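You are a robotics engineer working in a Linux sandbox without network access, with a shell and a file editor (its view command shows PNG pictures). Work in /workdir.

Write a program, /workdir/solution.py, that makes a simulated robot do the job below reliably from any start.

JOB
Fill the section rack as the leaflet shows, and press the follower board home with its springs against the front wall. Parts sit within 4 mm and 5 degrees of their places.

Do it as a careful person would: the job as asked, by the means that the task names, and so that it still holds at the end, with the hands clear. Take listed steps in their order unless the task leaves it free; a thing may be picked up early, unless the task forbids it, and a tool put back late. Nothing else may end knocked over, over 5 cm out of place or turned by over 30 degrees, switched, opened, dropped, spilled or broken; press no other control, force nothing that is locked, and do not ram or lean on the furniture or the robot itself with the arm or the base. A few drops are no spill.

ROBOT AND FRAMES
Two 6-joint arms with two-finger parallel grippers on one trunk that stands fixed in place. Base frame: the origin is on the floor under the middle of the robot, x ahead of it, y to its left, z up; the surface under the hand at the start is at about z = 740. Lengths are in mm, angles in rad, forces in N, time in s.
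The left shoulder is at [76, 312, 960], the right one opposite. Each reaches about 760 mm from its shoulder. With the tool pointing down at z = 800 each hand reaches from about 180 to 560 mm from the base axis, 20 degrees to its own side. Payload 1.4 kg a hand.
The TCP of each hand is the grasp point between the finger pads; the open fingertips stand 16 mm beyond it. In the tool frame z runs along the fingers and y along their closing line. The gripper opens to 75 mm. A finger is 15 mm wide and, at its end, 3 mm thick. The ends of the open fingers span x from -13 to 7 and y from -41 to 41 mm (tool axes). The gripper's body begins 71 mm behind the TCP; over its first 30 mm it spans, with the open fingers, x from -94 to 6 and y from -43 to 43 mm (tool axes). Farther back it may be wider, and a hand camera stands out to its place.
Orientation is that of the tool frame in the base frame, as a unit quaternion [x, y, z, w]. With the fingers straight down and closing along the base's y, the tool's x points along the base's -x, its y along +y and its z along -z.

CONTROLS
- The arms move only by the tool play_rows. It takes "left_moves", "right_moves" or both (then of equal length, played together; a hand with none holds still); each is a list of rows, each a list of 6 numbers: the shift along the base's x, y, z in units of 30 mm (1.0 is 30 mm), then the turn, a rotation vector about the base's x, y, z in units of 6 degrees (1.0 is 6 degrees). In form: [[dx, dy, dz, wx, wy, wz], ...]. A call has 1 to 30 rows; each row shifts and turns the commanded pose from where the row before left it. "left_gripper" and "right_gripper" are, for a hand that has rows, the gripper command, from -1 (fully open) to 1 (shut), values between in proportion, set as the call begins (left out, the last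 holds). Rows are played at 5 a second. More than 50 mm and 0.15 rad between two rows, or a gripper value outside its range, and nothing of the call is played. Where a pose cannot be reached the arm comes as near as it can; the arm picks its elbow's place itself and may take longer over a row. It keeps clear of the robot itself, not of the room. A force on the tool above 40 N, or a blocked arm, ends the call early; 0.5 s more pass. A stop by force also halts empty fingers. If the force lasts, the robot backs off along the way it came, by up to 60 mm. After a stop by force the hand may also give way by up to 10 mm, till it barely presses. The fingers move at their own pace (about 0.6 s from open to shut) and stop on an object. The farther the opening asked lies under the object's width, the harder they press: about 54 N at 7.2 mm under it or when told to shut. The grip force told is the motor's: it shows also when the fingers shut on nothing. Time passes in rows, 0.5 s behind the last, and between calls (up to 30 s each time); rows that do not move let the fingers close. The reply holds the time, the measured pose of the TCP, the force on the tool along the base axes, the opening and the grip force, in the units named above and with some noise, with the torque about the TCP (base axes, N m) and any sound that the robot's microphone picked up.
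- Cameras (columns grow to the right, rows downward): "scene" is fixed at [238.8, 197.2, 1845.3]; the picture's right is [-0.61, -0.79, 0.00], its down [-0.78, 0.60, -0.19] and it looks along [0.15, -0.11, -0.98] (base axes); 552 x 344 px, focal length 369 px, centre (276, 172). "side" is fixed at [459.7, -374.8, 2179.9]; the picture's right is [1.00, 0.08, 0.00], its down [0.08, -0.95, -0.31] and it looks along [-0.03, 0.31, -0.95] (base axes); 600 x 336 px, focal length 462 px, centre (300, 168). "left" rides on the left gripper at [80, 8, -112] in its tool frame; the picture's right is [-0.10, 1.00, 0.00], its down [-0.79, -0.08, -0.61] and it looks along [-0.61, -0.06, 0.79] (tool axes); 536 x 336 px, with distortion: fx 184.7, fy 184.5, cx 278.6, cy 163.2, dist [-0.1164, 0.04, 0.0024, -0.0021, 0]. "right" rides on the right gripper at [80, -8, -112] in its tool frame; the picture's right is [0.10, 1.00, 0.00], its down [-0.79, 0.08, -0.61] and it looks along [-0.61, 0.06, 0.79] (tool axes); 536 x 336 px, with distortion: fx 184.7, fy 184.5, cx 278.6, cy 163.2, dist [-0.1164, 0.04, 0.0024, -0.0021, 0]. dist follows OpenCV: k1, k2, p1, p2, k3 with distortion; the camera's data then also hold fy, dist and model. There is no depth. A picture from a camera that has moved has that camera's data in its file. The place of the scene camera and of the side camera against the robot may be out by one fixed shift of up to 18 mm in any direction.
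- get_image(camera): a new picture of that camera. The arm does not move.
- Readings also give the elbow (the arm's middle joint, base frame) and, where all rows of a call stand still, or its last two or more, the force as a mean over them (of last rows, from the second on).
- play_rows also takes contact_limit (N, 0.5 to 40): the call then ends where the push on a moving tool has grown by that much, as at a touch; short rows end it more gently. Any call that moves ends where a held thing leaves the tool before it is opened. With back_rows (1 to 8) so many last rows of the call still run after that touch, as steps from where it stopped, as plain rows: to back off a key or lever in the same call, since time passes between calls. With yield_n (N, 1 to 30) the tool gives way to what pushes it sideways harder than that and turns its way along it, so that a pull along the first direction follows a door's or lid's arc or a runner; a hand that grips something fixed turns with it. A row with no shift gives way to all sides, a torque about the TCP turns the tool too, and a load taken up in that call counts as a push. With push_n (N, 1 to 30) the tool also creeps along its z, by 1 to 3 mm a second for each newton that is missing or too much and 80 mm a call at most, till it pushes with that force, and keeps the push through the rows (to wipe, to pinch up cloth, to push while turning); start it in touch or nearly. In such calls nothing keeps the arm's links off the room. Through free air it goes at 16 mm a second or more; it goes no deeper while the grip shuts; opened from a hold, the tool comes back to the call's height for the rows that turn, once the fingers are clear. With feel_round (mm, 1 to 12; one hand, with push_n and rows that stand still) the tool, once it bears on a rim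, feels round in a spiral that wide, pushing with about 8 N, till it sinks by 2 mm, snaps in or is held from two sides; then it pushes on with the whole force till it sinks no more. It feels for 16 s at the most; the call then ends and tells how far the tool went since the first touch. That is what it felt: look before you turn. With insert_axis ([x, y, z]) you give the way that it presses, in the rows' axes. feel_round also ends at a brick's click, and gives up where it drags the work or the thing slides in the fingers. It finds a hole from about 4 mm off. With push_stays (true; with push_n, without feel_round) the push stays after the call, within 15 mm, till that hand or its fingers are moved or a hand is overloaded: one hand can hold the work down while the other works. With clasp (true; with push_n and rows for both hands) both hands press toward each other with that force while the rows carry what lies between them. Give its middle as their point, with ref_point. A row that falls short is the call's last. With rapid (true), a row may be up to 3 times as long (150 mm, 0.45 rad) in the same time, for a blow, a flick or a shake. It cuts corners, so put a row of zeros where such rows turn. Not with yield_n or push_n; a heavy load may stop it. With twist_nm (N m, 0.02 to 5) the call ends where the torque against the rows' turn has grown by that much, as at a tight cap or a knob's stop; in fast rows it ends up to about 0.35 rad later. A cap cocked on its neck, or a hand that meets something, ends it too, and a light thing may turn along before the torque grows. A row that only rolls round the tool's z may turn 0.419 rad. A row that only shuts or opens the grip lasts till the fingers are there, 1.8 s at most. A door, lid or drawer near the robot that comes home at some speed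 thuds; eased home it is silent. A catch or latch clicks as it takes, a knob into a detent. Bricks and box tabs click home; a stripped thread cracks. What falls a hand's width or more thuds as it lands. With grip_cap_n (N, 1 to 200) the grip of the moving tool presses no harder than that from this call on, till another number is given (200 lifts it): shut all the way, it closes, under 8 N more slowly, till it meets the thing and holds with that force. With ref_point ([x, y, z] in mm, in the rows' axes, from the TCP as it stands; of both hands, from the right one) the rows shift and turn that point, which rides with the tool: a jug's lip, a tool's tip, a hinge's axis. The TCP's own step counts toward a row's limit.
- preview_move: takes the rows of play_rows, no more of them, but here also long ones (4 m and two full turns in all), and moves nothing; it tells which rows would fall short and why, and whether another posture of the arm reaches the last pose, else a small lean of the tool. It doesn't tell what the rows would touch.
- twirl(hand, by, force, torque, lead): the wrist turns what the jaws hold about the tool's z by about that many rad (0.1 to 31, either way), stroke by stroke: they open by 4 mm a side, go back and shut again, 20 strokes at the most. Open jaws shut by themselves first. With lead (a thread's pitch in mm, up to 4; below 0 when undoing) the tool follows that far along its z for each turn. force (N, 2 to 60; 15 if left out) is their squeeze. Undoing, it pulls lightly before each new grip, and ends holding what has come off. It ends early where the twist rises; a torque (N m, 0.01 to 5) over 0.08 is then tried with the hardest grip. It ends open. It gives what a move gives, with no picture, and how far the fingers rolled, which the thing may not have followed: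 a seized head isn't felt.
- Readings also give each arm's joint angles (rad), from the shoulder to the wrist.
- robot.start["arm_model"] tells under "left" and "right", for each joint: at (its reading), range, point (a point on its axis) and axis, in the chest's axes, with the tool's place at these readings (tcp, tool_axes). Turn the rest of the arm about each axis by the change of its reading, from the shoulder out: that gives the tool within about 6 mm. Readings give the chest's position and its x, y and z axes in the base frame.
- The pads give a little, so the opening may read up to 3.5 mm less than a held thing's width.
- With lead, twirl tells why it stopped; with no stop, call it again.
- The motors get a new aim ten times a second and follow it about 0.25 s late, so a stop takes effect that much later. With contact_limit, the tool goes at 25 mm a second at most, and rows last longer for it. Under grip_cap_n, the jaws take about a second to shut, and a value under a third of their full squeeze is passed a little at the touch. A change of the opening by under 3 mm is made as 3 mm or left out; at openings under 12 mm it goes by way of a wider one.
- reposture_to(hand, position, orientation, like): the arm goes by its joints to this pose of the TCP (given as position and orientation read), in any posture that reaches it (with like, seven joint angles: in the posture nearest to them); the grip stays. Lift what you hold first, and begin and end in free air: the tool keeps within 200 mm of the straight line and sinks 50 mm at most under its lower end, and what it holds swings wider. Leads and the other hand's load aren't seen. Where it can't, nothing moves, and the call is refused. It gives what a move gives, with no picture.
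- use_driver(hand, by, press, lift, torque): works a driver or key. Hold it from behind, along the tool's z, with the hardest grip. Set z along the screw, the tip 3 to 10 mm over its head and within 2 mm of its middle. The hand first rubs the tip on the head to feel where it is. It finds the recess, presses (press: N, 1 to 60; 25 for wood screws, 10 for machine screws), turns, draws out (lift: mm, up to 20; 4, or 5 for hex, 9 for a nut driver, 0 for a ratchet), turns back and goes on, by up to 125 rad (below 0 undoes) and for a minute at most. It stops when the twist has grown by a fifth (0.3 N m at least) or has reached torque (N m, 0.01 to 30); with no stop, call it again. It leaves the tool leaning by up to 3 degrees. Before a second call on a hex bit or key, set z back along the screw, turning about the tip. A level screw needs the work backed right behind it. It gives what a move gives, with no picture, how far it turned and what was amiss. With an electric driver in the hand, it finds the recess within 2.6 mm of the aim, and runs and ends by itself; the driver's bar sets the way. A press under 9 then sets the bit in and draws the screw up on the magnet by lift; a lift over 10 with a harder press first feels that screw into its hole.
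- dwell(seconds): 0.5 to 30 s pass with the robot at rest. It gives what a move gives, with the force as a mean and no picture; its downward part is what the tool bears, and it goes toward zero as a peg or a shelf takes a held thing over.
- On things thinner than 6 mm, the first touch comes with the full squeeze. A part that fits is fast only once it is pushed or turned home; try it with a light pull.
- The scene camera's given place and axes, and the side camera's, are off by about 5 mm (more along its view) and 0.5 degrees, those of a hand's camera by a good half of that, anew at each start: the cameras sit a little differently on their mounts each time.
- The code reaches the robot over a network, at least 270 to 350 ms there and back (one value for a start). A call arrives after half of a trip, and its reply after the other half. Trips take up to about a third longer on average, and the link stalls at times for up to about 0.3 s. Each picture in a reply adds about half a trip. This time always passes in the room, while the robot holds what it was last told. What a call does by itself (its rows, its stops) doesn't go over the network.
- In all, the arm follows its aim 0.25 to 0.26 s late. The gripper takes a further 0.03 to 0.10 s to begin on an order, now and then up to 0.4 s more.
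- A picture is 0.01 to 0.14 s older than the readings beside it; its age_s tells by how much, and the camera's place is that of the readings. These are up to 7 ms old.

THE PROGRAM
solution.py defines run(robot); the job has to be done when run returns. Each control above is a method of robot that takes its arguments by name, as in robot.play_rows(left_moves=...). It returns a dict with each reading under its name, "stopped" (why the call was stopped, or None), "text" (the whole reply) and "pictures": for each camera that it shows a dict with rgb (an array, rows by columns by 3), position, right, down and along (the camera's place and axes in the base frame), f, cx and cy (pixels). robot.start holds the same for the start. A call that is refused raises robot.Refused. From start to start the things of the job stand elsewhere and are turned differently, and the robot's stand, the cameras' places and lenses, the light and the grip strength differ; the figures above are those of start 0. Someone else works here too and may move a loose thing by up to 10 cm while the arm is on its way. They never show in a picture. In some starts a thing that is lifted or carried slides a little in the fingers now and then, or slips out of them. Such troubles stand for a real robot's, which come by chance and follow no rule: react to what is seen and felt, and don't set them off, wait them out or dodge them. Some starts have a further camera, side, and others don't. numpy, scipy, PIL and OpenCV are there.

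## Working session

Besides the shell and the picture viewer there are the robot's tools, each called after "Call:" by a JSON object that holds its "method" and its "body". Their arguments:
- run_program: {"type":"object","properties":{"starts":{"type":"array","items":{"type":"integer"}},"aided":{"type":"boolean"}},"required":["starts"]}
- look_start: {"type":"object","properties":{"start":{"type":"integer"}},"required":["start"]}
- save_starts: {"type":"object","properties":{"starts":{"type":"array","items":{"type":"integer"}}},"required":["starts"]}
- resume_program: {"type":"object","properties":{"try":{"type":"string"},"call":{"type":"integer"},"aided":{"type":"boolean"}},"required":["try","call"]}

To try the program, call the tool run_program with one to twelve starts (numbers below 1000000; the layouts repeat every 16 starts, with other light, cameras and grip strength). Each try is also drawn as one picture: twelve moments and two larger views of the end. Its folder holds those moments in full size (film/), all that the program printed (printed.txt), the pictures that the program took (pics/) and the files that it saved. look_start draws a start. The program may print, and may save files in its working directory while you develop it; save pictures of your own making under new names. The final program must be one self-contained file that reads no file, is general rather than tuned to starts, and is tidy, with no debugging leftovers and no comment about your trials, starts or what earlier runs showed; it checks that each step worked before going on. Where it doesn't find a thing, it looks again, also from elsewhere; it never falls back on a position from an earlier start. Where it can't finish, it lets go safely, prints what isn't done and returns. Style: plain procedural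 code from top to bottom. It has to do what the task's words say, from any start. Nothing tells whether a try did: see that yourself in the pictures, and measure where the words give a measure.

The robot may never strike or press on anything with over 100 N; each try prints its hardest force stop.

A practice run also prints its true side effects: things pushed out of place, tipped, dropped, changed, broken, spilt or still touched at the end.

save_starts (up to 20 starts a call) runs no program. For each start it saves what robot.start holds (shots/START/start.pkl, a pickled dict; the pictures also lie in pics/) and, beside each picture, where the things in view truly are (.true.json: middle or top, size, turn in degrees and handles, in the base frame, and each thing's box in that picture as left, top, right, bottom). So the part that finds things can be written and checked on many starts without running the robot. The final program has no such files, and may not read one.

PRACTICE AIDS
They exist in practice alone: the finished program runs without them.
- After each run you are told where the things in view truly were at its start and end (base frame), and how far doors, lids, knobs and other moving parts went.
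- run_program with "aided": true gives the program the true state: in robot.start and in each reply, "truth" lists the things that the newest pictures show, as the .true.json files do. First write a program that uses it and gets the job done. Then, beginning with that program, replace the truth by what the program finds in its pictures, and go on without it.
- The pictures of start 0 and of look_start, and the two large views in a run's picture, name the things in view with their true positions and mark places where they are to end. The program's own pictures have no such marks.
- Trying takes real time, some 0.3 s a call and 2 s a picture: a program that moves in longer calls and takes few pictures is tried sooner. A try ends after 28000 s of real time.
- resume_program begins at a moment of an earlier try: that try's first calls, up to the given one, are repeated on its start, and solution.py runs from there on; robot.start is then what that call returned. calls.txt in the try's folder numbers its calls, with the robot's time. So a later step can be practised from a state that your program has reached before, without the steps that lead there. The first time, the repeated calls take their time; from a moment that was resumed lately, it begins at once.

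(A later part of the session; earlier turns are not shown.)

```bash
cd /workdir && cat src/50_paths.py src/60_plan.py
```

```text
# ---------------------------------------------------------------- ways through the air

CEILING = TABLE + RACK_HEIGHT
MARGIN = np.radians(2.5)


def carried_points(W, hand):
    thing = held_by(W, hand)
    load = [apply(thing['pose'], thing_points(thing['kind']))] if thing else []
    return np.concatenate([hand_points(W['opening'][hand])] + load)


def joint_steps(a, b, step=0.07):
    n = int(np.abs((b - a) * [1, 1, 0.8, 0.6, 0.6, 0.5]).max() / step) + 1
    return a + (b - a) * np.arange(1, n + 1)[:, None] / n


def raised(W, hand, q, points, height):
    """The same arm with its shoulder raised until all points are above a height."""
    q = q.copy()
    for _ in range(8):
        short = height - apply(true_tool(hand, W['cal'][hand], q), points)[..., 2].min(-1)
        q[..., 1] -= np.maximum(short, 0) / 500
    return q


def way_up(W, hand, start, height):
    """Motor angles that lift the hand's or its load's lowest point straight up, leaning outward where the wrist needs it."""
    points, M = carried_points(W, hand), start
    low = apply(M, points)
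    low = low[low[:, 2] < low[:, 2].min() + 8].mean(0)
    out = np.r_[low[:2] - shoulder(hand)[:2], 0]
    axis = np.cross(out / np.linalg.norm(out), [0, 0, 1])
    path, lean = [joints_for(hand, W['cal'][hand], start)], 0.0
    while apply(M, points)[:, 2].min() < height:
        for lean in np.arange(lean, 40):
            M = shift(*low + [0, 0, 12 * len(path)]) @ turn(*axis * lean) @ shift(*-low) @ start
            q = joints_for(hand, W['cal'][hand], M)
            if slack(q) > min(MARGIN, slack(path[0])):
                break
        else:
            break
        path.append(q)
    return path


def is_in_reach(W, hand, M):
    q = joints_for(hand, W['cal'][hand], M)
    return slack(q) > 0 and body_room(hand, q) > -5


def travel(W, hand, M, floor=TABLE):
    """Take the hand, with what it holds, over everything on the table and down to M, but not below a floor."""
    need(is_in_reach(W, hand, M), f'a pose is out of the {hand} arm\'s reach')
    points = carried_points(W, hand)
    goal = raised(W, hand, joints_for(hand, W['cal'][hand], M), points, floor)
    path = way_up(W, hand, tool_of(W, hand), CEILING + 12)[1:]
    start = path[-1] if path else W['joints'][hand]
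    over = raised(W, hand, np.r_[[start], joint_steps(start, goal)], points, CEILING + 32)
    path += list(joint_steps(start, over[0], 0.04)) + list(over) + [over[-1]] + list(joint_steps(over[-1], goal, 0.025))
    follow(W, hand, np.array(path))


def aim(W, hand, eye, target):
    """The tool's pose that has its camera at the eye and the target in the free part of the picture."""
    d = np.subtract(target, eye)
    M = turn(z=np.degrees(np.arctan2(d[1], d[0]))) @ turn(y=20 - np.degrees(np.arctan2(np.hypot(d[0], d[1]), -d[2]))) @ DOWN
    return shift(*(eye - apply(M, [W['mount'][hand][:3, 3]])[0])) @ M


def park(W, hand):
    s = SIDE[hand]
    travel(W, hand, aim(W, hand, (220, 380 * s, 1100), (420, 400 * s, 800)), CEILING + 32)


def watch(W, hand, busy):
    """Take the idle hand to where its camera shows the rack from the side, clear of the other hand's poses."""
    middle = apply(rack_of(W)['pose'], [(0, 0, 130)])[0]
    room = cKDTree(apply(np.array(busy), carried_points(W, other(hand))).reshape(-1, 3))
    for aside in (220, 260, 300, 350, 400, 460) * (hand in free_hands(W)):
        goal = aim(W, hand, (max(middle[0] - 200, 190), middle[1] + aside * SIDE[hand], 1060), middle)
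        if is_in_reach(W, hand, goal) and room.query(apply(goal, hand_points(75)))[0].min() > 90:
            if error_to(W, hand, goal) > 20:
                travel(W, hand, goal)
                set_grip(W, hand, 75)
            return
    park(W, hand)


# ---------------------------------------------------------------- places and grasps

SEAT = {'section': RACK_FLOOR, 'separator': 16.0, 'follower': RACK_FLOOR}
SEPARATOR_TOP = SEAT['separator'] + HEIGHT['separator']
ROWS = (SLOTS[0] + 25.7, SLOTS[1] + 25.7, SLOTS[2] + 25.7, SLOTS[2] - 25.4)
COLUMNS = (-54.3, 54.3)
# The leaflet's order; the places of one step may be filled in any order.
STEPS = ([('separator', [shift(0, y, SEAT['separator'])]) for y in SLOTS]
         + [('section', [shift(x, y, SEAT['section']) for x in COLUMNS]) for y in ROWS]
         + [('follower', [shift(0, -97.5, SEAT['follower'])])])
TIP = {'section': 4.0, 'separator': 4.0, 'follower': 2.5}


def pinch(x, y, z, heading, lean, tilt=0, depth=0):
    """The tool in a thing's frame, with its fingertips so deep past a point. It leans about its closing line."""
    return shift(x, y, z) @ turn(z=heading) @ turn(x=tilt) @ turn(y=lean) @ DOWN @ shift(z=depth - 16)


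def grasp_set(width, grasps):
    poses, costs = zip(*grasps)
    return {'width': width, 'poses': np.array(poses), 'costs': np.array(costs, float)}


def top_grasps(kind, width, depth, aside, tilts, span):
    """Grasps across a part's top edge that keep the fingers within a span of its middle."""
    grasps = []
    for heading, lean, tilt, along in product((0, 180), range(-35, 36, 5), tilts, (0, -0.5, 0.5, -1, 1)):
        M = pinch(along * aside, 0, HEIGHT[kind] - 1.5, heading, lean, tilt, depth + width / 2 * abs(np.sin(np.radians(tilt))))
        points = apply(M, hand_points(width))
        if np.abs(points[points[:, 2] < HEIGHT[kind], 0]).max() < span:
            grasps.append((M, (lean / 25) ** 2 + (tilt / 9) ** 2 + 0.7 * along ** 2))
    return grasp_set(width, grasps)


def wall_grasps():
    """Grasps on a side wall of a section, slanting down into either face, with the inner finger clear of rails and comb."""
    grasps, lying = [], shift(z=TABLE)
    for x, s, lean in product((-52.5, 52.5), (1, -1), range(36, 73, 6)):
        M = pinch(x, -13, 52, 90 * s, -lean * s)
        if clearance(apply(lying @ LIES[0] @ M, hand_points(21)), [('lying section', lying)]) > 3:
            grasps += [(turn(z=face) @ M, 3 + ((lean - 50) / 20) ** 2) for face in (0, 180)]
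    return grasp_set(3.0, grasps)


# The two frames of a lying section in which either rail is its top.
LIES = [turn(z=angle) @ shift(0, -54, 24) @ turn(x=-90) for angle in (0, 180)]
TOPS = {'section': top_grasps('section', 2 * NOTCH, 8, 15, (0, -5, 5, -10, 10, -18, 18), 36),
        'separator': top_grasps('separator', 2.0, 20, 50, (0,), 110),
        'follower': top_grasps('follower', 10.0, 12, 25, (0,), 55)}
WALLS = wall_grasps()
RIMS = grasp_set(11.5, [(turn(z=side) @ pinch(0, -out, RACK_HEIGHT, heading, lean, 0, 18), (lean / 20) ** 2)
                        for (side, out), heading, lean in product(((0, 119.5), (90, 115), (180, 119.5), (270, 115)), (0, 180), (0, -15, 15))])


def posed(kind, place, x, y, height, tip_x=0.0, tip_y=0.0):
    """A pose beside a place in the rack, tipped about the rack's axes, with its lowest corner at a height."""
    M = turn(x=tip_x) @ turn(y=tip_y)
    low = apply(M, foot_points(kind))[:, 2].min()
    return shift(place[0, 3] + x, place[1, 3] + y, height - low) @ M @ pose(place[:3, :3])


def low_end(rack, hand, place):
    """The sign of the rack's x at the end that goes in first: the one at a side wall, or else the nearer one."""
    return np.sign(place[0, 3] or apply(inverse(rack), [shoulder(hand)])[0, 0])


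def arrival(rack, hand, kind, place):
    return posed(kind, place, 0, 0, RACK_HEIGHT + 20, 0, TIP[kind] * low_end(rack, hand, place))


def open_places(W, places):
    return [M for M in places if not any(np.allclose(M[:3, 3], t['place'][:3, 3]) for t in placed(W))]


# ---------------------------------------------------------------- choosing what to do
# A way is a thing, a hand, a grasp and a goal, with a cost that grows as the arm loses its sureness.

def strain(W, hand, tools, bent):
    """The cost of being near a joint's end or the body, or of an elbow bent by less than so many degrees, at the worst pose."""
    q = joints_for(hand, W['cal'][hand], np.array(tools))
    spare, elbow, room = np.degrees(slack(q).min(0)), np.degrees(q[..., 2].min(0)), body_room(hand, q).min(0)
    cost = 0.6 * np.maximum(0, 9 - spare) + (np.maximum(0, bent - elbow) / 8) ** 2 + 0.2 * np.maximum(0, 20 - room)
    return np.where((spare > 2.5) & (room > 2), cost, np.inf)


def picking(W, hand, tools):
    return strain(W, hand, [tools, tools @ shift(z=-40), shift(z=25) @ tools], 48)


def placing(W, rack, hand, kind, place, grasps):
    poses = [place, arrival(rack, hand, kind, place), posed(kind, place, 0, 0, SEPARATOR_TOP)]
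    poses += [posed(kind, place, 0, 0, SEPARATOR_TOP, 8)] * (kind == 'section')
    return strain(W, hand, [rack @ M @ grasps for M in poses], 62)


def spins(kind, places):
    return [place @ turn(z=angle) for place in places for angle in ((0,) if kind == 'follower' else (0, 180))]


def solids_but(W, thing):
    return [(t['kind'], t['pose']) for t in W['things'] if t is not thing and not t['hand']]


def best_of(costs, count):
    return [k for k in np.argsort(costs)[:count] if np.isfinite(costs[k])]


def has_room(W, way, M):
    """Whether the open hand can come down to its grasp on the thing at M, and leave it again."""
    at = M @ way['grasp']
    tools = np.array([at, at @ shift(z=-20), at @ shift(z=-40), shift(z=30) @ at @ shift(z=-40)])
    return clearance(apply(tools, hand_points(way['width'] + way['spare'])), solids_but(W, way['thing'])).min() > way['spare'] / 3 - 4


def ways_with(thing, hand, grasps, costs, count, spare=18, **more):
    """The cheapest ways to take a thing with one of a set of grasps, with the fingers opened so much wider than it."""
    return [dict(more, cost=costs[k], thing=thing, hand=hand, grasp=grasps['poses'][k], width=grasps['width'], spare=spare)
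            for k in best_of(costs, count)]


def cheapest(ways):
    return sorted(ways, key=lambda way: way['cost'])


def picks(W, thing):
    """Ways to take a loose part that have room."""
    ways = []
    for hand, grasps in product(free_hands(W), [TOPS[thing['kind']]] * int(thing['pose'][2, 2] > 0.9) + [WALLS] * (thing['kind'] == 'section')):
        costs = grasps['costs'] + picking(W, hand, thing['pose'] @ grasps['poses'])
        roomy = ways_with(thing, hand, grasps, costs, 24) + ways_with(thing, hand, grasps, costs + 3, 24, 10)
        ways += list(islice((way for way in roomy if has_room(W, way, thing['pose'])), 8))
    return ways


def release_height(W, thing, place, grasp, opening):
    """The lowest height in the rack at which the fingers have room to let go of a part, or None."""
    heights = np.arange(place[2, 3], 30)
    tools = np.array([rack_of(W)['pose'] @ posed(thing['kind'], place, 0, 0, height) @ grasp for height in heights])
    fits = clearance(apply(tools, hand_points(opening)), solids_but(W, thing)) > 1
    return heights[fits.argmax()] if fits.any() else None


def ways_in(W, rack, things, places, count):
    """The cheapest ways to bring one of the things to one of the places."""
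    kind, ways = things[0]['kind'], []
    grasps = TOPS[kind]
    for hand in HANDS:
        taking = [grasps['costs'] + picking(W, hand, thing['pose'] @ grasps['poses']) for thing in things]
        for place in spins(kind, places):
            put = placing(W, rack, hand, kind, place, grasps['poses'])
            for thing, pick in zip(things, taking):
                ways += ways_with(thing, hand, grasps, pick + put, count, goal=place)
    return cheapest(ways)


def best_way_in(W, things, places):
    for way in ways_in(W, rack_of(W)['pose'], things, places, 12):
        if (has_room(W, way, way['thing']['pose'])
                and release_height(W, way['thing'], way['goal'], way['grasp'], way['width'] + 4) is not None):
            return way
    return None


def easiest_hold(W, rack, kind, places, hands=HANDS):
    """The (cost, hand, grasp) that suits one of the places best, wherever the part may come from."""
    grasps = TOPS[kind]
    holds = [(grasps['costs'] + placing(W, rack, hand, kind, place, grasps['poses']), hand) for hand in hands for place in places]
    costs, hand = min(holds, key=lambda hold: hold[0].min())
    return costs.min(), hand, grasps['poses'][costs.argmin()]


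def free_spots(W, thing, keep_out):
    """Poses on the known part of the table where a thing stands well clear of everything else."""
    low, high = W['table']
    spots = np.array([shift(*p) for p in grid(low[0], high[0], low[1], high[1], TABLE, TABLE)])
    spots = (spots[:, None] @ about(2, np.radians(yaw_of(thing['pose']) + np.arange(0, 360, 15)))).reshape(-1, 4, 4)
    feet = apply(spots, foot_points(thing['kind']))
    borne = apply(spots, foot_points(thing['kind']) * [0.6, 1, 1])[..., :2]
    free = ((borne > low) & (borne < high)).all((1, 2))
    for kind, M in solids_but(W, thing) + W['stands'] + keep_out:
        free[free] = gap(feet[free], kind, M) > 18
    return spots[free]


def best_move(W, things, keep_out, next_hold=None):
    """The cheapest way to stand one of the things on a free spot, from which a hand can take it with a next grasp."""
    ways = []
    for thing in things:
        spots = free_spots(W, thing, keep_out)
        toll = np.linalg.norm(spots[:, :3, 3] - thing['pose'][:3, 3], axis=1) / 150 + (1 - spots[:, :3, 0] @ thing['pose'][:3, 0])
        if next_hold:
            toll = toll + 2 * picking(W, next_hold[0], spots @ next_hold[1])
        spots, toll = spots[best_of(toll, 1500)], toll[best_of(toll, 1500)]
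        for way in picks(W, thing):
            costs = way['cost'] + toll + picking(W, way['hand'], spots @ way['grasp'])
            ways += [dict(way, cost=costs[n], goal=spots[n]) for n in best_of(costs, 40)]
    return next((way for way in cheapest(ways) if has_room(W, dict(way, spare=18), way['goal'])), None)


def best_righting(W):
    """The cheapest way to stand a lying section up on a free spot."""
    ways = []
    for thing, lie in product(loose(W, 'lying section'), LIES):
        trial = fork(W)
        section = trial['things'][W['things'].index(thing)]
        section.update(kind='section', pose=thing['pose'] @ lie)
        way = best_move(trial, [section], [])
        ways += [dict(way, thing=thing, lie=lie)] if way else []
    return min(ways, key=lambda way: way['cost'], default=None)


def best_regrasp(W, thing):
    """The cheapest way to take a part that is in the rack by its top again."""
    grasps, ways = TOPS[thing['kind']], []
    for hand in HANDS:
        costs = grasps['costs'] + sum(picking(W, hand, M @ grasps['poses']) for M in (thing['pose'], rack_of(W)['pose'] @ thing['place']))
        ways += ways_with(thing, hand, grasps, costs, 20, 10) + ways_with(thing, hand, grasps, costs + 10, 20, 6)
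    return next((way for way in cheapest(ways) if has_room(W, way, thing['pose'])), None)


def in_the_way(W, goal):
    """The ground that the rack sweeps on its way to a goal, and the loose things that it would hit or shut in."""
    swept, trial, blockers = [('rack', M) for M in between(rack_of(W)['pose'], goal, 20)], fork(W), []
    rack_of(trial)['pose'] = goal
    for thing, copy in zip(loose(W), loose(trial)):
        gaps = [gap(apply(thing['pose'], foot_points(thing['kind'])), *solid) for solid in swept]
        if min(gaps) < 7 or (gaps[-1] < 40 and not any(way['cost'] < 8 for way in picks(trial, copy)) and picks(W, thing)):
            blockers.append(thing)
    return swept, blockers


def rack_cost(W, rack):
    """What it costs to fill the open places with the rack at a pose."""
    costs = []
    for kind, places in STEPS:
        things = loose(W, kind)
        for place in open_places(W, places) if things else []:
            left, right = (min(easiest_hold(W, rack, kind, [place], [hand])[0], 20) for hand in HANDS)
            if kind == 'section':
                costs.append(0.9 * min(left, right) + 0.1 * max(left, right))
            else:
                ways = ways_in(W, rack, things, [place], 1)
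                costs.append(ways[0]['cost'] if ways else min(left, right) + (5 if kind == 'follower' else 30))
    return max(costs, default=0) + 0.1 * sum(costs)


def best_rack_move(W):
    """The way to drag the rack that pays best, or None if it may stay. Sections may be in that way."""
    rack, grasps = rack_of(W), RIMS
    best, least = None, rack_cost(W, rack['pose']) - 1
    for dx, dy in product(range(0, -161, -20), range(-60, 61, 20)):
        goal = shift(dx, dy) @ rack['pose']
        cost = np.hypot(dx, dy) / 35
        if cost < least and apply(goal, foot_points('rack'))[:, 0].min() > max(W['table'][0][0] - 30, 215):
            cost += rack_cost(W, goal)
            blockers = in_the_way(W, goal)[1] if cost < least else []
            cost += sum(1.5 if t['kind'] == 'section' else np.inf for t in blockers)
            if cost < least:
                best, least = goal, cost
    ways = []
    for hand in free_hands(W) if best is not None else []:
        costs = grasps['costs'] + sum(picking(W, hand, M @ grasps['poses']) for M in (rack['pose'], best))
        # a pull from the front keeps the rack straight
        costs += (rack['pose'] @ grasps['poses'])[:, 0, 3] / 50
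        ways += ways_with(rack, hand, grasps, costs, 10, goal=best)
    return next((way for way in cheapest(ways) if has_room(W, way, rack['pose'])), None)
```

```bash
cd /workdir && cat src/65_handle.py src/70_insert.py
```

```text
# ---------------------------------------------------------------- looking and holding

PINCH = shift(z=8)
# How a thing may have slid and swung between the fingers, the small slides first.
SLIDES = np.array([PINCH @ shift(x, 0, z) @ turn(y=angle) @ inverse(PINCH)
                   for x, z, angle in product(sorted(range(-36, 37, 3), key=abs), range(-9, 16, 3), np.arange(-21, 22, 1.5))])


def refit(W, views, wanted, wide=False, slide=np.eye(4)):
    """The merit and the estimate that views give if the wanted things have moved a little, or widely, or slid."""
    trial = fork(W)
    rack, things = rack_of(trial), []
    moved_to(trial, rack, rack['pose'], (4 if wide else 1) * spread_of(1, 1, 0, 0, 0, 0.3))
    for thing, copy in zip(W['things'], trial['things']):
        if thing in wanted and thing['hand']:
            # boards stay square to the pads
            give = 1 if thing['kind'] == 'section' else 0.1
            copy['pose'] = slide @ copy['pose']
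            unsettle(trial, [copy], PINCH, (3 if wide else 1) * spread_of(1, 0.2 * give, 1, 0.7 * give, 1, 0.4 * give))
        elif thing in wanted and copy is not rack and not (thing['kind'] == 'separator' and thing in placed(W)):
            unsettle(trial, [copy], copy['pose'], (4 if wide else 1) * spread_of(2.5, 2.5, 0, 0, 0, 1.5))
        # separators in their stand are too easily taken for one another
        if thing in wanted or thing['kind'] != 'separator' or thing not in loose(W):
            things.append(copy)
    return update(trial, views, things, 14 if wide else len(views)), trial


def estimate(W, views, wanted, thorough):
    """Of the small, the wide and the sliding moves of the wanted things, take that which fits the views best."""
    score, first = refit(W, views, wanted)
    results = [(score + 10, first)]
    copies = [(thing, copy) for thing, copy in zip(W['things'], first['things']) if thing in wanted]
    for thing, copy in copies:
        if thing['hand'] and (len(views) > 1 or thing['kind'] == 'section'):
            slides = SLIDES if thorough or not is_seen(copy, 0.6) else SLIDES[:len(SLIDES) // 5]
            for slide in slides[likeliest(first, views, thing['kind'], tool_of(first, thing['hand']) @ slides @ thing['pose'])]:
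                if apart(thing['kind'], slide @ thing['pose'], copy['pose']) > 2.5:
                    results.append(refit(W, views, wanted, slide=slide))
    if not all(is_seen(copy, 0.62) for _, copy in copies):
        results.append(refit(W, views, wanted, wide=True))
    adopt(W, max(results, key=lambda result: result[0])[1])


def look(W, hands, *wanted, thorough=False):
    """Take pictures into the estimate; they must show the wanted things."""
    estimate(W, [snap(W, hand) for hand in hands], wanted, thorough)
    for thing in wanted:
        need(is_seen(thing, 0.58 if thing['kind'] == 'rack' else 0.47), f"the {thing['kind']} is not where it should be")


def is_gripping(W, hand, width):
    return max(0.45, width - 6) < W['opening'][hand] < width + 2.5


def grab(W, way):
    """Find the thing from close by and shut the fingers on it."""
    hand, thing, grasp = way['hand'], way['thing'], way['grasp']
    travel(W, hand, thing['pose'] @ grasp @ shift(z=-40), CEILING - 30 * (grasp[2, 2] > -0.7))
    set_grip(W, hand, way['width'] + way['spare'])
    look(W, [hand], thing)
    settle(W, hand, thing['pose'] @ grasp @ shift(z=-25), 3)
    settle(W, hand, thing['pose'] @ grasp, 1.3)
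    set_grip(W, hand, 0)
    need(is_gripping(W, hand, way['width']), f"the fingers have missed the {thing['kind']}")


def lift(W, way):
    """Lift the grabbed thing a little and see how it lies in the hand."""
    hand, thing = way['hand'], way['thing']
    # the fingers centre a thing and turn it square to them, but a section can rock on its thin rail
    rail = way['width'] == 2 * NOTCH
    off = untwist(inverse(tool_of(W, hand)) @ thing['pose'] @ way['grasp'] @ PINCH) - untwist(PINCH)
    thing.update(hand=hand, width=way['width'], home=way['goal'] if 'lie' in way else thing['pose'])
    put_at(W, thing, PINCH @ twist(off * [1, 0, 1, rail, 1, 0]) @ inverse(way['grasp'] @ PINCH),
           spread_of(1.5, 0.5, 1.5, 2 if rail else 0.25, 1.5, 0.3), PINCH)
    go_through(W, hand, [shift(z=25) @ tool_of(W, hand)])
    need(is_gripping(W, hand, way['width']), f"the {thing['kind']} has slipped out")
    look(W, [hand], thing)


def let_go(W, hand, opening, M, spread):
    """Open the fingers and note that the held thing stands at about M."""
    thing = held_by(W, hand)
    follow(W, hand, [W['joints'][hand]])
    set_grip(W, hand, opening)
    thing['hand'] = None
    put_at(W, thing, M, spread)


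def back_off(W, hand):
    go_through(W, hand, [tool_of(W, hand) @ shift(z=-40)])


def marks_of(thing):
    """Marks on the tool by which a held thing is steered: the ends of its foot and a point above."""
    x = HALF[thing['kind']][0]
    return apply(thing['pose'], [(x, 0, 0), (-x, 0, 0), (0, 0, 40)])


def way_down(W, thing, spot):
    return way_up(W, thing['hand'], shift(z=12) @ spot @ inverse(thing['pose']), CEILING + 12)[::-1]


def set_down(W, thing, spot):
    """Stand the held thing on a spot of the table."""
    hand = thing['hand']
    travel(W, hand, true_tool(hand, W['cal'][hand], way_down(W, thing, spot)[0]))
    look(W, [hand], thing, thorough=True)
    follow(W, hand, way_down(W, thing, spot), learn=True)
    look(W, [hand], thing)
    settle(W, hand, shift(z=8) @ spot @ inverse(thing['pose']), 1.5, marks_of(thing))
    follow(W, hand, [nodded(W, hand, W['joints'][hand], mm) for mm in (3, 6, 9, 12, 14)])
    let_go(W, hand, thing['width'] + 16, upright(pose_of(W, thing), spot[2, 3]), standing(thing['kind'], 2, 1))
    back_off(W, hand)
    look(W, [hand], thing)


def make_room(W, way, goal):
    """Take the idle hand out of the way that the other will go, to a thing and on to its goal."""
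    at, to = way['thing']['pose'] @ way['grasp'], goal @ way['grasp']
    ends = [tool_of(W, way['hand']), shift(z=40) @ at, at, shift(z=140) @ at, shift(z=40) @ to, to]
    watch(W, other(way['hand']), ends[:1] + [M for A, B in zip(ends, ends[1:]) for M in between(A, B, 40)])


def drag(W, way):
    """Slide the rack over the table to its goal."""
    hand, rack = way['hand'], way['thing']
    make_room(W, way, way['goal'])
    grab(W, way)
    hold = inverse(rack['pose']) @ tool_of(W, hand)
    go_through(W, hand, [shift(z=2) @ M @ hold for M in (rack['pose'], way['goal'])] + [way['goal'] @ hold], 6)
    follow(W, hand, [W['joints'][hand]])
    set_grip(W, hand, way['width'] + 18)
    moved_to(W, rack, upright(tool_of(W, hand) @ inverse(hold), TABLE), standing('rack', 3, 2))
    back_off(W, hand)
    look(W, [hand], rack)


def move(W, way):
    """Stand a part on another spot of the table; a lying section is turned upright on the way."""
    thing, lie = way['thing'], way.get('lie', np.eye(4))
    as_found = dict(way, grasp=lie @ way['grasp'])
    make_room(W, as_found, shift(z=140) @ way['goal'] @ inverse(lie))
    grab(W, as_found)
    thing.update(kind=thing['kind'].split()[-1], pose=thing['pose'] @ lie)
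    lift(W, way)
    set_down(W, thing, way['goal'])


def nodded(W, hand, q, mm):
    """Motor angles with the shoulder alone lowered so that the tool sinks by so much."""
    reach = np.linalg.norm((forward(hand, q)[:3, 3] - shoulder(hand))[:2]) - 20
    return q + [0, mm / reach, 0, 0, 0, 0]


# ---------------------------------------------------------------- putting parts into the rack

def tool_for(W, thing, M):
    """The tool's pose that has its held thing at M in the rack's frame."""
    return rack_of(W)['pose'] @ M @ inverse(thing['pose'])


def in_rack(W, thing):
    return inverse(rack_of(W)['pose']) @ pose_of(W, thing)


def foot_heights(W, thing):
    return apply(in_rack(W, thing), foot_points(thing['kind']))[:, 2]


def lead(W, thing, *poses, step=2.5):
    """Lead a held thing through poses in the rack's frame."""
    go_through(W, thing['hand'], [tool_for(W, thing, M) for M in poses], step)


def line_up(W, thing, M, above, within):
    """Look and correct until the shoulder alone can bring the held thing down to M."""
    hand = thing['hand']
    for _ in range(3):
        q = joints_for(hand, W['cal'][hand], tool_for(W, thing, M))
        goal = true_tool(hand, W['cal'][hand], nodded(W, hand, q, -above))
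        need(slack(q) > 0, f"the {thing['kind']} cannot be brought to its place as it is held")
        error = error_to(W, hand, goal, marks_of(thing))
        settle(W, hand, goal, within, marks_of(thing))
        if error < 5:
            break
        look(W, HANDS, rack_of(W), thing)


def dip(W, thing, height):
    """Sink the held thing's lowest corner to a height in the rack. One joint alone keeps its line best."""
    hand, way = thing['hand'], foot_heights(W, thing).min() - height
    follow(W, hand, [nodded(W, hand, W['joints'][hand], way * k / 4) for k in range(1, 5)])


def seen_heights(W, thing):
    look(W, HANDS, rack_of(W), thing)
    return foot_heights(W, thing)


def enter_separator(W, thing, place, stray):
    """One corner goes into its slot first, then the other. Returns whether both are in."""
    s, rim = low_end(rack_of(W)['pose'], thing['hand'], place), RACK_HEIGHT
    line_up(W, thing, posed('separator', place, -0.9 * s, stray, rim - 0.5, 0, 4 * s), 4.5, 0.8)
    dip(W, thing, rim - 10)
    if seen_heights(W, thing).min() > rim - 2.5:
        return False
    line_up(W, thing, posed('separator', place, 0.1 * s, stray, rim - 10.4, 0, 2.5 * s), 4.5, 0.8)
    dip(W, thing, rim - 20)
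    if seen_heights(W, thing).max() < rim - 2.5:
        return True
    # the second corner bears on the rim, and is rubbed about until it drops
    M, pivot = shift(3 * s, 0, -6) @ in_rack(W, thing), shift(113 * s, place[1, 3])
    lead(W, thing, *[pivot @ turn(z=angle) @ inverse(pivot) @ M for angle in (0, 1.2, -1.2, 0)], step=1.5)
    return seen_heights(W, thing).max() < rim - 2.5


def enter_rim(W, thing, place, y):
    """One end goes in first and feels for the side wall, then the other end follows. Returns whether both are in."""
    kind, s, rim = thing['kind'], low_end(rack_of(W)['pose'], thing['hand'], place), RACK_HEIGHT
    line_up(W, thing, posed(kind, place, -3 * s, y, rim, 0, TIP[kind] * s), 5, 1.3)
    dip(W, thing, rim - 6)
    lead(W, thing, posed(kind, place, 2 * s, y, rim - 7, 0, TIP[kind] * s), posed(kind, place, 1.5 * s, y, rim - 10))
    return seen_heights(W, thing).max() < rim - 4


def enter_section(W, thing, place, stray):
    """Below the rim, the front edge drops behind its separator and pushes it on. Returns whether it is in its cell."""
    s, top, front = np.sign(place[0, 3]), SEPARATOR_TOP, place[1, 3] < SLOTS[2]
    if not enter_rim(W, thing, place, (-5 if front else -1.5) + stray):
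        return False
    if front:
        steps = [(-5, top - 8), (1.5, top - 16)]
    else:
        steps = [(4.5 + stray, top + 2, 8), (4 + stray, top - 7, 8), (-4.5, top - 8, 8), (-4, top - 13, 3), (-1.5, top - 18)]
    lead(W, thing, *[posed('section', place, s, *step) for step in steps])
    return seen_heights(W, thing).max() < top - 5


def enter_follower(W, thing, place, stray):
    return enter_rim(W, thing, place, stray - 3)


PLAY = {'separator': spread_of(0.5, 0.4, 4, 0.2, 0.7, 0.1), 'section': spread_of(1.5, 1, 4, 0.7, 0.5, 0.5),
        'follower': spread_of(0.8, 1, 4, 0.7, 0.7, 0.3)}
ENTER = {'separator': enter_separator, 'section': enter_section, 'follower': enter_follower}


def release(W, thing):
    """Lower a part that is in its cell as far as the fingers have room, and let it go."""
    hand, kind, place = thing['hand'], thing['kind'], thing['place']
    heights = {opening: release_height(W, thing, place, inverse(thing['pose']), opening) or 30
               for opening in thing['width'] + np.array([4, 7, 10])}
    opening = min(heights, key=lambda opening: heights[opening] - 0.6 * opening)
    height, first = heights[opening], min(92, foot_heights(W, thing).min() - 5)
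    # a section is kept against its side wall, to leave room for its neighbour
    x = 1.5 * np.sign(place[0, 3])
    lead(W, thing, posed(kind, place, x, 0, first), posed(kind, place, x, 0, height + 8), step=8)
    lead(W, thing, posed(kind, place, x, 0, height - 4 * (height == place[2, 3])))
    let_go(W, hand, opening, rack_of(W)['pose'] @ place, PLAY[kind])
    # rising in the plane of the fingers, they don't hook the part
    M = tool_of(W, hand)
    go_through(W, hand, [shift(*way * ([0, 0, 1] - M[2, 1] * M[:3, 1])) @ M for way in (15, 45)], 4)


def insert(W, thing, place):
    """Bring the held part into its cell of the rack and let it go."""
    hand, kind = thing['hand'], thing['kind']
    above = tool_for(W, thing, arrival(rack_of(W)['pose'], hand, kind, place))
    travel(W, hand, above)
    watch(W, other(hand), list(between(above, tool_for(W, thing, place), 40)) + [above])
    look(W, HANDS, rack_of(W), thing, thorough=True)
    for stray in (0, 0, -0.7, 0.7, -1.2, 1.2):
        if ENTER[kind](W, thing, place, stray):
            thing['place'] = place
            release(W, thing)
            return
        lead(W, thing, shift(z=RACK_HEIGHT + 6 - foot_heights(W, thing).min()) @ in_rack(W, thing), step=5)
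    raise Trouble(f'the {kind} does not go in')


def offset_of(W, thing):
    """The way from a part's place to its middle, along the rack's axes."""
    middle = [(0, 0, HEIGHT[thing['kind']] / 2)]
    return (apply(in_rack(W, thing), middle) - apply(thing['place'], middle))[0]


def is_seated(W, thing):
    """Whether a part is near enough to its place in the directions in which it is free."""
    x, y, z = offset_of(W, thing)
    return max(-x * np.sign(thing['place'][0, 3]), -y, z - 0.5) < 3.3 and max(abs(x), y, -z) < 5


def press(W, thing, beyond):
    """Press on the middle of a board's top edge with the shut fingers, aiming so far beyond its seat."""
    rack, top = rack_of(W)['pose'], HEIGHT[thing['kind']]
    pushes = np.array([pinch(0, 0, top, heading, lean) @ shift(x=-2) for heading in (0, 180) for lean in range(-25, 26, 5)])
    down = shift(z=thing['place'][2, 3] - in_rack(W, thing)[2, 3] - beyond)
    costs = {hand: 10 * (1 + pushes[:, 2, 2]) + picking(W, hand, thing['pose'] @ pushes) for hand in HANDS}
    hand = min(HANDS, key=lambda hand: costs[hand].min() + np.linalg.norm(tool_of(W, hand)[:3, 3] - rack[:3, 3]) / 50)
    at = thing['pose'] @ pushes[costs[hand].argmin()]
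    watch(W, other(hand), [tool_of(W, hand), shift(z=40) @ at, at])
    travel(W, hand, shift(z=25) @ at)
    set_grip(W, hand, 0)
    look(W, HANDS, rack_of(W), thing)
    at = thing['pose'] @ pushes[costs[hand].argmin()]
    settle(W, hand, shift(z=6) @ at, 1.2)
    go_through(W, hand, [at, down @ at], 3)
    go_through(W, hand, [shift(z=45) @ at], 6)
    unsettle(W, [thing], thing['pose'], spread_of(1, 1, 6, 0.5, 1, 0.3))


def newest_row(W):
    """The parts of the last step that has been begun; the follower counts with the row that it presses on."""
    rows = [[t for t in placed(W) if t['place'][1, 3] == places[0][1, 3]] for _, places in STEPS]
    return rows[-2] + rows[-1] if rows[-1] else [row for row in rows if row][-1]


def seat_parts(W):
    """See that the newest parts stand at their places, and put them right where they don't. The follower is pressed home."""
    parts = newest_row(W)
    for attempt in range(4):
        look(W, HANDS, rack_of(W), *parts)
        part = next((t for t in parts if not is_seated(W, t) or (t['kind'] == 'follower' and not attempt)), None)
        if part is None:
            return
        need(attempt < 3, f"a {part['kind']} does not sit at its place")
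        if part['kind'] == 'follower':
            press(W, part, (10, 25, 45)[attempt])
        else:
            way = best_regrasp(W, part)
            need(way, f"a {part['kind']} is off its place and cannot be taken again")
            make_room(W, way, part['pose'])
            grab(W, way)
            lift(W, way)
            release(W, part)
```

```bash
cd /workdir && cat src/80_job.py src/dbg.py core.py t55.py t31.py summ.py ed.py
```

```text
# ---------------------------------------------------------------- the job

# The left camera's places and what it looks at; the right one's are their mirror images.
LOOKOUTS = (((220, 380, 1100), (420, 400, 800)), ((170, 300, 1090), (290, 150, 790)), ((230, 200, 1110), (430, 20, 830)),
            ((330, 280, 1060), (450, 20, 830)), ((330, 480, 1060), (460, 280, 800)), ((230, 520, 1070), (430, 500, 800)),
            ((340, 170, 1050), (560, 220, 800)), ((300, 240, 1060), (450, 430, 790)), ((210, 150, 1070), (310, 330, 790)))


def survey(W, stray):
    """Views of the whole table by the free hands, from places that stray from the lookouts by up to so much."""
    views = []
    for hand in free_hands(W):
        set_grip(W, hand, 75)
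        for lookout in LOOKOUTS:
            eye, target = (np.array(lookout) + W['random'].uniform(-stray, stray, (2, 3)) * [1, 1, 0]) * [1, SIDE[hand], 1]
            if is_in_reach(W, hand, aim(W, hand, eye, target)):
                travel(W, hand, aim(W, hand, eye, target), CEILING + 32)
                views.append(snap(W, hand))
        park(W, hand)
    return views


def note_table(W):
    """The stands stay where the boards were found, and the table reaches at least as far as things stand on it."""
    W['stands'] = [('stand', t['pose']) for t in loose(W) if t['kind'] != 'section']
    feet = np.concatenate([apply(M, foot_points(kind))[:, :2] for kind, M in solids_but(W, None) + W['stands']])
    W['table'] = feet.min(0), np.minimum(feet.max(0), (rack_of(W)['pose'][0, 3] + 90, np.inf))


def take_stock(W):
    """Find the rack and, if both hands are free, the loose parts."""
    views = []
    for stray in (0, 30, 45):
        views += survey(W, stray)
        found = find_rack_again(W, views) if W['things'] else find_rack(W, views)
        if found and (len(free_hands(W)) < 2 or find_parts(W, views)):
            break
    need(found, 'the rack is not to be found')
    if 'table' not in W:
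        note_table(W)


def bring_rack_near(W):
    """Drag the rack to where the arms are sure of its far places; sections in its way are moved aside first."""
    for _ in range(6):
        way = best_rack_move(W)
        if way is None:
            return
        swept, blockers = in_the_way(W, way['goal'])
        if blockers:
            aside = best_move(W, blockers, swept)
            need(aside, 'there is no room to bring the rack nearer')
            move(W, aside)
        else:
            drag(W, way)


def fetch(W, kind, places):
    """Pick up a part for one of the places. Where none can be held well for them, one is first stood elsewhere."""
    rack = rack_of(W)['pose']
    for thing in filter(None, [held_by(W, hand) for hand in HANDS]):
        return thing, min(spins(kind, places), key=lambda M: placing(W, rack, thing['hand'], kind, M, inverse(thing['pose'])))
    if kind == 'section' and not loose(W, kind):
        way = best_righting(W)
        need(way, 'a section is missing or cannot be stood up')
        move(W, way)
    things = loose(W, kind)
    need(things, f'a {kind} is missing')
    least, hand, grasp = easiest_hold(W, rack, kind, places)
    way = best_way_in(W, things, places)
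    for _ in range(3 * (kind != 'separator')):
        if way and way['cost'] < least + 5:
            break
        aside = best_move(W, things, [], (hand, grasp))
        if not aside and not way:
            aside = best_move(W, things, [], (other(hand), grasp))
        if aside:
            move(W, aside)
            way = best_way_in(W, things, places)
    need(way, f'no {kind} can be brought to its place')
    make_room(W, way, rack @ arrival(rack, way['hand'], kind, way['goal']))
    grab(W, way)
    lift(W, way)
    return way['thing'], way['goal']


def fill_rack(W):
    if placed(W) and len(free_hands(W)) == 2:
        for hand in HANDS:
            watch(W, hand, [tool_of(W, other(hand))])
        seat_parts(W)
    for kind, places in STEPS:
        while open_places(W, places):
            insert(W, *fetch(W, kind, open_places(W, places)))
            seat_parts(W)


def clear_hands(W):
    """Let go of all but a part that is still safely carried, and draw the hands back."""
    for hand in HANDS:
        thing = held_by(W, hand)
        if thing and thing['place'] is not None:
            let_go(W, hand, thing['width'] + 5, rack_of(W)['pose'] @ thing['place'], PLAY[thing['kind']])
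        elif thing and not is_gripping(W, hand, thing['width']):
            forget(W, [thing])
        elif not thing and W['reading'][hand + '_grasp_force'] > 5:
            set_grip(W, hand, W['opening'][hand] + 8)
        M = tool_of(W, hand)
        if hand in free_hands(W) and M[2, 3] < CEILING + 20 and is_in_reach(W, hand, M @ shift(z=-40)):
            back_off(W, hand)
    for hand in sorted(HANDS, key=lambda hand: -SIDE[hand] * tool_of(W, hand)[1, 3]):
        park(W, hand)


def put_back(W, kinds):
    for thing in [t for t in W['things'] if t['hand'] and t['kind'] in kinds]:
        set_down(W, thing, thing['home'])


def work(W):
    """Returns whether the job is done. It is given up when several fresh looks in a row bring it no further."""
    progress = []
    while progress.count(len(placed(W))) < 4:
        progress.append(len(placed(W)))
        try:
            clear_hands(W)
            take_stock(W)
            put_back(W, ['section'])
            bring_rack_near(W)
            fill_rack(W)
            return True
        except (Trouble, W['robot'].Refused) as trouble:
            print(f'Taking a fresh look, since {trouble}.')
    return False


def run(robot):
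    W = new_world(robot)
    done = work(W)
    for _ in range(3):
        try:
            clear_hands(W)
            put_back(W, COUNT)
            clear_hands(W)
            break
        except (Trouble, robot.Refused) as trouble:
            print(f'The hands are not clear yet, since {trouble}.')
    if not done:
        missing = [kind for kind, places in STEPS for _ in open_places(W, places)]
        print('Not done:', f"still to go in: {', '.join(missing)}." if missing else 'the follower is not pressed home.')

# ---- development helpers
import pickle, copy, time, builtins, os, traceback
np.set_printoptions(suppress=True, linewidth=200, precision=2)
LOG = []
KINDS = {'section rack': 'rack', 'comb section': 'section', 'separator': 'separator', 'sprung follower board': 'follower'}
OFFLINE = os.environ.get('OFFLINE') == '1'
if not OFFLINE:
    OUT = open('out.txt', 'w', buffering=1)
    def say(*a, **k): builtins.print(*a, file=OUT, **k)
    def print(*a, **k): say('PRINT', *a); builtins.print(*a, **k)
else:
    say = builtins.print
def freeze(W):
    return copy.deepcopy({k: v for k, v in W.items() if k not in ('robot', 'reading', 'views')})
def save_log():
    pickle.dump(LOG, open('log.pkl', 'wb'))
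def truth_things(truth):
    out = []
    for t in truth:
        if t['name'] in KINDS and abs(t['centre'][1]) < 650:
            M = shift(t['centre'][0], t['centre'][1], t['foot_top_z'][0]) @ turn(z=t['yaw'])
            if KINDS[t['name']] == 'follower': M = M @ shift(y=5.6)
            out.append((KINDS[t['name']], M))
    return out
def overlay(W, view, k=2):
    im = np.clip(view['rgb'][..., ::-1] * (220 / np.percentile(view['rgb'], 97)), 0, 255).astype(np.uint8)
    im = cv2.resize(im, None, fx=k, fy=k, interpolation=cv2.INTER_CUBIC)
    if not W['things']: return im
    uv, n, style, J, owner, edge = edge_points(W, view, W['things'], np.zeros(len(W['cov'])))
    for u, o in zip((uv + .5) * k - .5, owner):
        cv2.circle(im, (int(round(u[0])), int(round(u[1]))), 1, (0, 0, 255) if W['things'][o]['hand'] else (0, 200, 0), -1)
    return im
def show(M):
    return '%s %s' % (np.round(M[:3, 3], 1), np.round(Rotation.from_matrix(M[:3, :3]).as_euler('ZYX', degrees=True), 1))
def showv(M):
    v = untwist(M); return '%s %s' % (np.round(v[:3], 1), np.round(np.degrees(v[3:]), 1))
def showcal(W, h):
    c = W['cal'][h]; return '%s dq %s sag %s base %s mount %s %s' % (h[0], np.degrees(c[OFFSET]).round(1), np.degrees(c[SAG]).round(1), c[BASE].round(1), c[MOUNT][:3].round(1), np.degrees(c[MOUNT][3:]).round(1))
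def centre_of(W, t): return apply(pose_of(W, t), [[0, 0, HEIGHT[t['kind']] / 2]])[0]
def truth_rel(W, t):
    T = W.get('truth')
    try:
        r = [x for x in T if x['name'] == 'section rack'][0]
        c = centre_of(W, t); x = min((x for x in T if KINDS.get(x['name']) == t['kind']), key=lambda x: np.linalg.norm(np.subtract(x['centre'], c)))
    except Exception: return ''
    R = shift(*r['centre'][:2], TABLE) @ turn(z=r['yaw'])
    return 'T %s tilt %s foot %.0f R %.0f %.0f %.0f' % (apply(inverse(R), [x['centre']])[0].round(1), x['tilt'], x['foot_top_z'][0] - TABLE, *r['centre'][:2], r['yaw'])
def est_rel(W, t):
    M = in_rack(W, t); z = foot_heights(W, t)
    N = M @ turn(z=180 * (M[0, 0] < 0))
    return 'c %s z %.1f..%.1f rot %s' % (apply(M, [[0, 0, HEIGHT[t['kind']] / 2]])[0].round(1), z.min(), z.max(), np.degrees(untwist(N)[3:]).round(1))
def save_state(W, name):
    pickle.dump(freeze(W), open(name + '.pkl', 'wb')); say('STATE', name, 't', W['reading']['t'], 'calls', CALLS[0])
def load_state(robot, f):
    W = pickle.load(open(f, 'rb')); W['robot'] = Counted(robot); read(W, robot.start); return W
CALLS = [0]; NPIC = [0]; VIEWS = []; NSTATE = [0]
class Counted:
    def __init__(s, r): s.r = r; s.start = r.start; s.Refused = r.Refused
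    def __getattr__(s, n):
        f = getattr(s.r, n)
        def g(*a, **k):
            CALLS[0] += 1
            r = f(*a, **k)
            if n == 'get_image': s.truth = r.get('truth') or []
            else:
                L = [l for l in r.get('text', '').split('\n') if l and not l.startswith(('t:', 'left_', 'right_', 'chest', 'truth', 'truly'))]
                if r.get('stopped') or any('reach' in l or 'ound' in l or 'heard' in l for l in L): say('  !!', n, r.get('stopped'), [l[:300] for l in L], [np.degrees(np.delete(r[h + '_joint angles'], 2)).round() for h in HANDS if h + '_moves' in k])
            return r
        return g
def wrap(name):
    def deco(f):
        inner = globals()[name]
        globals()[name] = lambda *a, **k: f(inner, *a, **k)
    return deco
def caller(): return [f.name for f in traceback.extract_stack() if f.name not in ('<lambda>', '_', 'caller', 'seen_heights')][-1]
def verdict(robot):
    T = []
    for c in ('scene', 'left', 'right'): T += [t for t in robot.get_image(camera=c).get('truth') or [] if t not in T]
    r = [x for x in T if x['name'] == 'section rack']
    if not r: return
    R = inverse(shift(*r[0]['centre'][:2], TABLE) @ turn(z=r[0]['yaw'])); worst = []
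    for kind, places in STEPS:
        for M in places:
            want = apply(M, [(0, -4.5 * (kind == 'follower'), HEIGHT[kind] / 2)])[0]
            c = [(np.linalg.norm(apply(R, [x['centre']])[0] - want), min(x['tilt'], 180 - x['tilt']), abs((x['yaw'] - r[0]['yaw'] + 90) % 180 - 90)) for x in T if KINDS.get(x['name']) == kind]
            worst.append(min(c) if c else (999, 0, 0))
    say('VERDICT', np.max(worst, 0).round(1), [round(w[0]) for w in worst])
if not OFFLINE:
    @wrap('new_world')
    def _(f, robot):
        W = f(robot); W['robot'] = Counted(robot); return W
    @wrap('snap')
    def _(f, W, hand):
        v = f(W, hand); VIEWS.append(v)
        W['truth'] = (W.get('truth', []) if len(VIEWS) > 1 else []) + W['robot'].truth
        return v
    @wrap('look')
    def _(f, W, hands, *wanted, **kw):
        VIEWS.clear(); before = freeze(W); NPIC[0] += 1; who = caller()
        try: f(W, hands, *wanted, **kw)
        finally:
            LOG.append(dict(kind='look', n=NPIC[0], before=before, wanted=[W['things'].index(t) for t in wanted], views=[{k: x for k, x in v.items() if k not in ('image', 'slopes')} for v in VIEWS], truth=W.get('truth')))
            pickle.dump(LOG.pop(), open('look_%03d.pkl' % NPIC[0], 'wb'))
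            cv2.imwrite('ov_%03d.jpg' % NPIC[0], np.vstack([overlay(W, v) for v in VIEWS]))
            t = wanted[-1]
            say('  %3d %-9s %s' % (NPIC[0], who[:9], '/'.join('%d' % (100 * t['seen'][1]) + '(%d)' % t['seen'][0] * (t['seen'][0] < 30) for t in wanted)), est_rel(W, t) if t['kind'] != 'rack' else show(t['pose']), truth_rel(W, t))
    @wrap('take_stock')
    def _(f, W):
        VIEWS.clear(); before = freeze(W); NSTATE[0] += 1
        try: f(W)
        finally:
            pickle.dump((before, [{k: x for k, x in v.items() if k not in ('image', 'slopes')} for v in VIEWS], W.get('truth')), open('stock_%d.pkl' % NSTATE[0], 'wb'))
            say('stock', len(VIEWS), 'views', ' '.join('%s(%.0f,%.0f,%.0f)' % (t['kind'][:3], *t['pose'][:2, 3], yaw_of(t['pose'])) for t in W['things'] if t['place'] is None))
            for h in HANDS: say('  ', showcal(W, h))
        save_state(W, 's%d' % NSTATE[0])
    @wrap('grab')
    def _(f, W, way):
        t = way['thing']
        say('--', t['kind'], W['things'].index(t), 'at', t['pose'][:2, 3].round(), way['hand'], 'cost %.1f' % way['cost'], 'G', show(way['grasp']), '->', way.get('goal', np.eye(4))[:2, 3].round(), round(yaw_of(way.get('goal', np.eye(4)))), 't', W['reading']['t'])
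        try: f(W, way)
        finally: say('      grip', W['opening'][way['hand']])
    @wrap('clear_hands')
    def _(f, W):
        NSTATE[0] += 1; save_state(W, 's%d' % NSTATE[0]); return f(W)
    @wrap('fetch')
    def _(f, W, *a):
        NSTATE[0] += 1; save_state(W, 's%d' % NSTATE[0]); return f(W, *a)
    @wrap('let_go')
    def _(f, W, hand, *a):
        say('      let go', est_rel(W, held_by(W, hand)), 'open %.0f' % a[0]); f(W, hand, *a)
    @wrap('line_up')
    def _(f, W, t, M, *a):
        f(W, t, M, *a); say('      lined    ', est_rel(W, t), 'q3 %.0f' % np.degrees(W['joints'][t['hand']][2]))
    @wrap('need')
    def _(f, c, why):
        if not c: say('TROUBLE', why, 'in', '>'.join(x.name for x in traceback.extract_stack() if x.name not in ('<lambda>', '_') and x.name in globals()))
        f(c, why)
    @wrap('run')
    def _(f, robot):
        try: f(robot)
        except Exception: say(traceback.format_exc()[-900:]); builtins.print('CRASH')
        verdict(robot)
import glob,os; os.environ["OFFLINE"]="1"
for _f in sorted(glob.glob('/workdir/src/[0-9]*.py'))+['/workdir/src/dbg.py']:
    exec(compile(open(_f).read(),_f,'exec'),globals())
from mont import mont
import json,sys
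class FakeRobot:
    def __init__(s,start): s.start=start
def start_of(n): return pickle.load(open(f'/workdir/shots/{n}/start.pkl','rb'))
def truth_of(n): return truth_things(json.load(open(f'/workdir/shots/{n}/pics/000_side.true.json'))['things'])
def rundir(run): return sorted(glob.glob('/workdir/runs/%s'%run))[-1]
def look_of(run,n):
    """world, views, wanted and truth of a logged look"""
    e=pickle.load(open(rundir(run)+'/look_%03d.pkl'%n,'rb')); W=e['before']; W['truth']=e['truth']
    return W,[dict(v,image=smoothed(v['rgb'])) for v in e['views']],[W['things'][k] for k in e['wanted']]
def stock_of(run,n=1):
    W,views,T=pickle.load(open(rundir(run)+'/stock_%d.pkl'%n,'rb'))
    return W,[dict(v,image=smoothed(v['rgb'])) for v in views],T
def state_of(run,n): return pickle.load(open(rundir(run)+'/s%d.pkl'%n,'rb'))
def rectify(W,v,M,x0,x1,y0,y1,k):
    xs,ys=np.meshgrid(np.arange(x0,x1,1/k),np.arange(y1,y0,-1/k))
    P=apply(inverse(eye_of(W,v))@M,np.c_[xs.ravel(),ys.ravel(),0*xs.ravel()])
    uv=project(v,P)[0].reshape(xs.shape+(2,)).astype(np.float32)
    return cv2.remap(v['rgb'][...,::-1],uv[...,0],uv[...,1],cv2.INTER_CUBIC)
def survey_of(n):
    W,views,T=pickle.load(open(glob.glob('/workdir/runs/01[78]_start%d/survey.pkl'%n)[0],'rb'))
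    for v in views: v['image']=smoothed(v['rgb'])
    return W,views,truth_things(T)
from t31 import *
# which ends/leans let the right hand hold the follower up for the left one
W=world(0); bring_rack_near(W); print(S)
t=loose(W,'follower')[0]; rack=rack_of(W)['pose']; place=STEPS[-1][1][0]
T=TOPS['follower']
spots=np.array([shift(*p)@turn(z=a) for p in grid(240,440,-160,160,CEILING+15,CEILING+15) for a in range(0,360,15)])
for giver in ('right',):
  taker=other(giver)
  put=T['costs']+placing(W,rack,taker,'follower',place,T['poses'])
  for along in (-95,-40,40,95):
    for heading in (0,180):
      for lean in (-45,-30,-15,0,15,30,45):
        G=pinch(along,0,106.5,heading,lean,0,14)
        c=picking(W,giver,t['pose']@G)
        if not np.isfinite(c): continue
        room=cKDTree(apply(G,hand_points(40)))
        clear=room.query(apply(T['poses'],hand_points(28)))[0].min(1)
        best=(np.inf,)
        hold=picking(W,giver,spots@G)
        for k in best_of(put+np.where(clear>35,0,np.inf),6):
            toll=hold+picking(W,taker,spots@T['poses'][k]); n=toll.argmin()
            if toll[n]+put[k]<best[0]: best=(round(toll[n]+put[k],1),round(put[k],1),show(spots[n]),show(T['poses'][k]),round(clear[k]))
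        print(along,heading,lean,'%.1f'%c,best)
import core
from core import *
from plan_draw import draw
def world(n):
    W=pickle.load(open('v/W%d.pkl'%(48+n),'rb')); W['unchecked']=[]
    forget(W,W['things'])
    for k,M in truth_of(n): add_thing(W,k,M,standing(k,1,1))
    note_table(W)
    return W
S=[];EX=[]
def fmove(W,way):
    t=way['thing']; S.append('[%s %s%d %s %.1f (%.0f,%.0f)>(%.0f,%.0f,%.0f)]'%({3.0:'wall',11.5:'drag'}.get(way['width'],'move'),t['kind'][:3],W['things'].index(t),way['hand'][0],way['cost'],*t['pose'][:2,3],*way['goal'][:2,3],yaw_of(inverse(t['pose'])@way['goal'])))
    moved_to(W,t,way['goal'],np.zeros(6)); EX.append((t['kind'],way['goal']))
def fpick(W,way):
    t=way['thing']; q=joints_for(way['hand'],W['cal'][way['hand']],rack_of(W)['pose']@posed(t['kind'],way['goal'],0,0,110)@way['grasp'])
    h=release_height(W,t,way['goal'],way['grasp'],way['width']+4)
    S.append('%s%d:%.1f/%.0f/h%.0f'%(way['hand'][0],W['things'].index(t),way['cost'],np.degrees(q[2]),h-way['goal'][2,3]))
def finsert(W,t,place):
    t['place']=place; t['pose']=rack_of(W)['pose']@place
core.move,core.drag,core.lift,core.insert=fmove,fmove,fpick,finsert
core.make_room=core.grab=core.seat_parts=lambda *a:0
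if __name__=='__main__':
  for n in map(int,sys.argv[1:]):
    S.clear();EX.clear(); W=world(n); t0=t1=time.time()
    try: bring_rack_near(W); t1=time.time(); fill_rack(W)
    except Trouble as e: S.append('TROUBLE %s'%e)
    print(n,'%.0fs+%.0fs'%(t1-t0,time.time()-t1),' '.join(S),flush=True)
    cv2.imwrite('v/plan%02d.png'%n,draw(truth_of(n),str(n),extra=EX))
import glob,sys,re
for f in sorted(glob.glob('/workdir/runs/%s*/out.txt'%sys.argv[1]),key=lambda f:int(re.search(r'start(\d+)',f).group(1))):
    s=open(f,errors='ignore').read(); n=int(re.search(r'start(\d+)',f).group(1)); B=s.split('\n-- ')[1:]
    def tag(b):
        k=b[:3]
        if 'insert' in b: return k+('%d'%(b.count('enter_rim') or (b.count('enter_sep')+1)//2))+'!'*('TROUBLE' in b)
        return '['+k+(' re' if '-> [0. 0.]' in b else '')+'!'*('TROUBLE' in b)+']'
    print(n,'L%d'%(n%16),' '.join(map(tag,B)).replace('1 ',' '),re.findall(r'VERDICT.*',s))
    for l in s.split('\n'):
        if l.startswith('TROUBLE') or 'Error' in l: print('     ',l[8:].replace('; the commanded pose is now the measured one','').replace('run>work>','')[:170])
def sub(p, old, new):
    p = '/workdir/src/' + p
    s = open(p).read()
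    assert s.count(old) == 1, (p, old, s.count(old))
    open(p, 'w').write(s.replace(old, new))
def block(p, start, end, new):
    p = '/workdir/src/' + p
    s = open(p).read()
    a = s.index(start); b = s.index(end, a) if end else len(s)
    open(p, 'w').write(s[:a] + new + s[b:])
```

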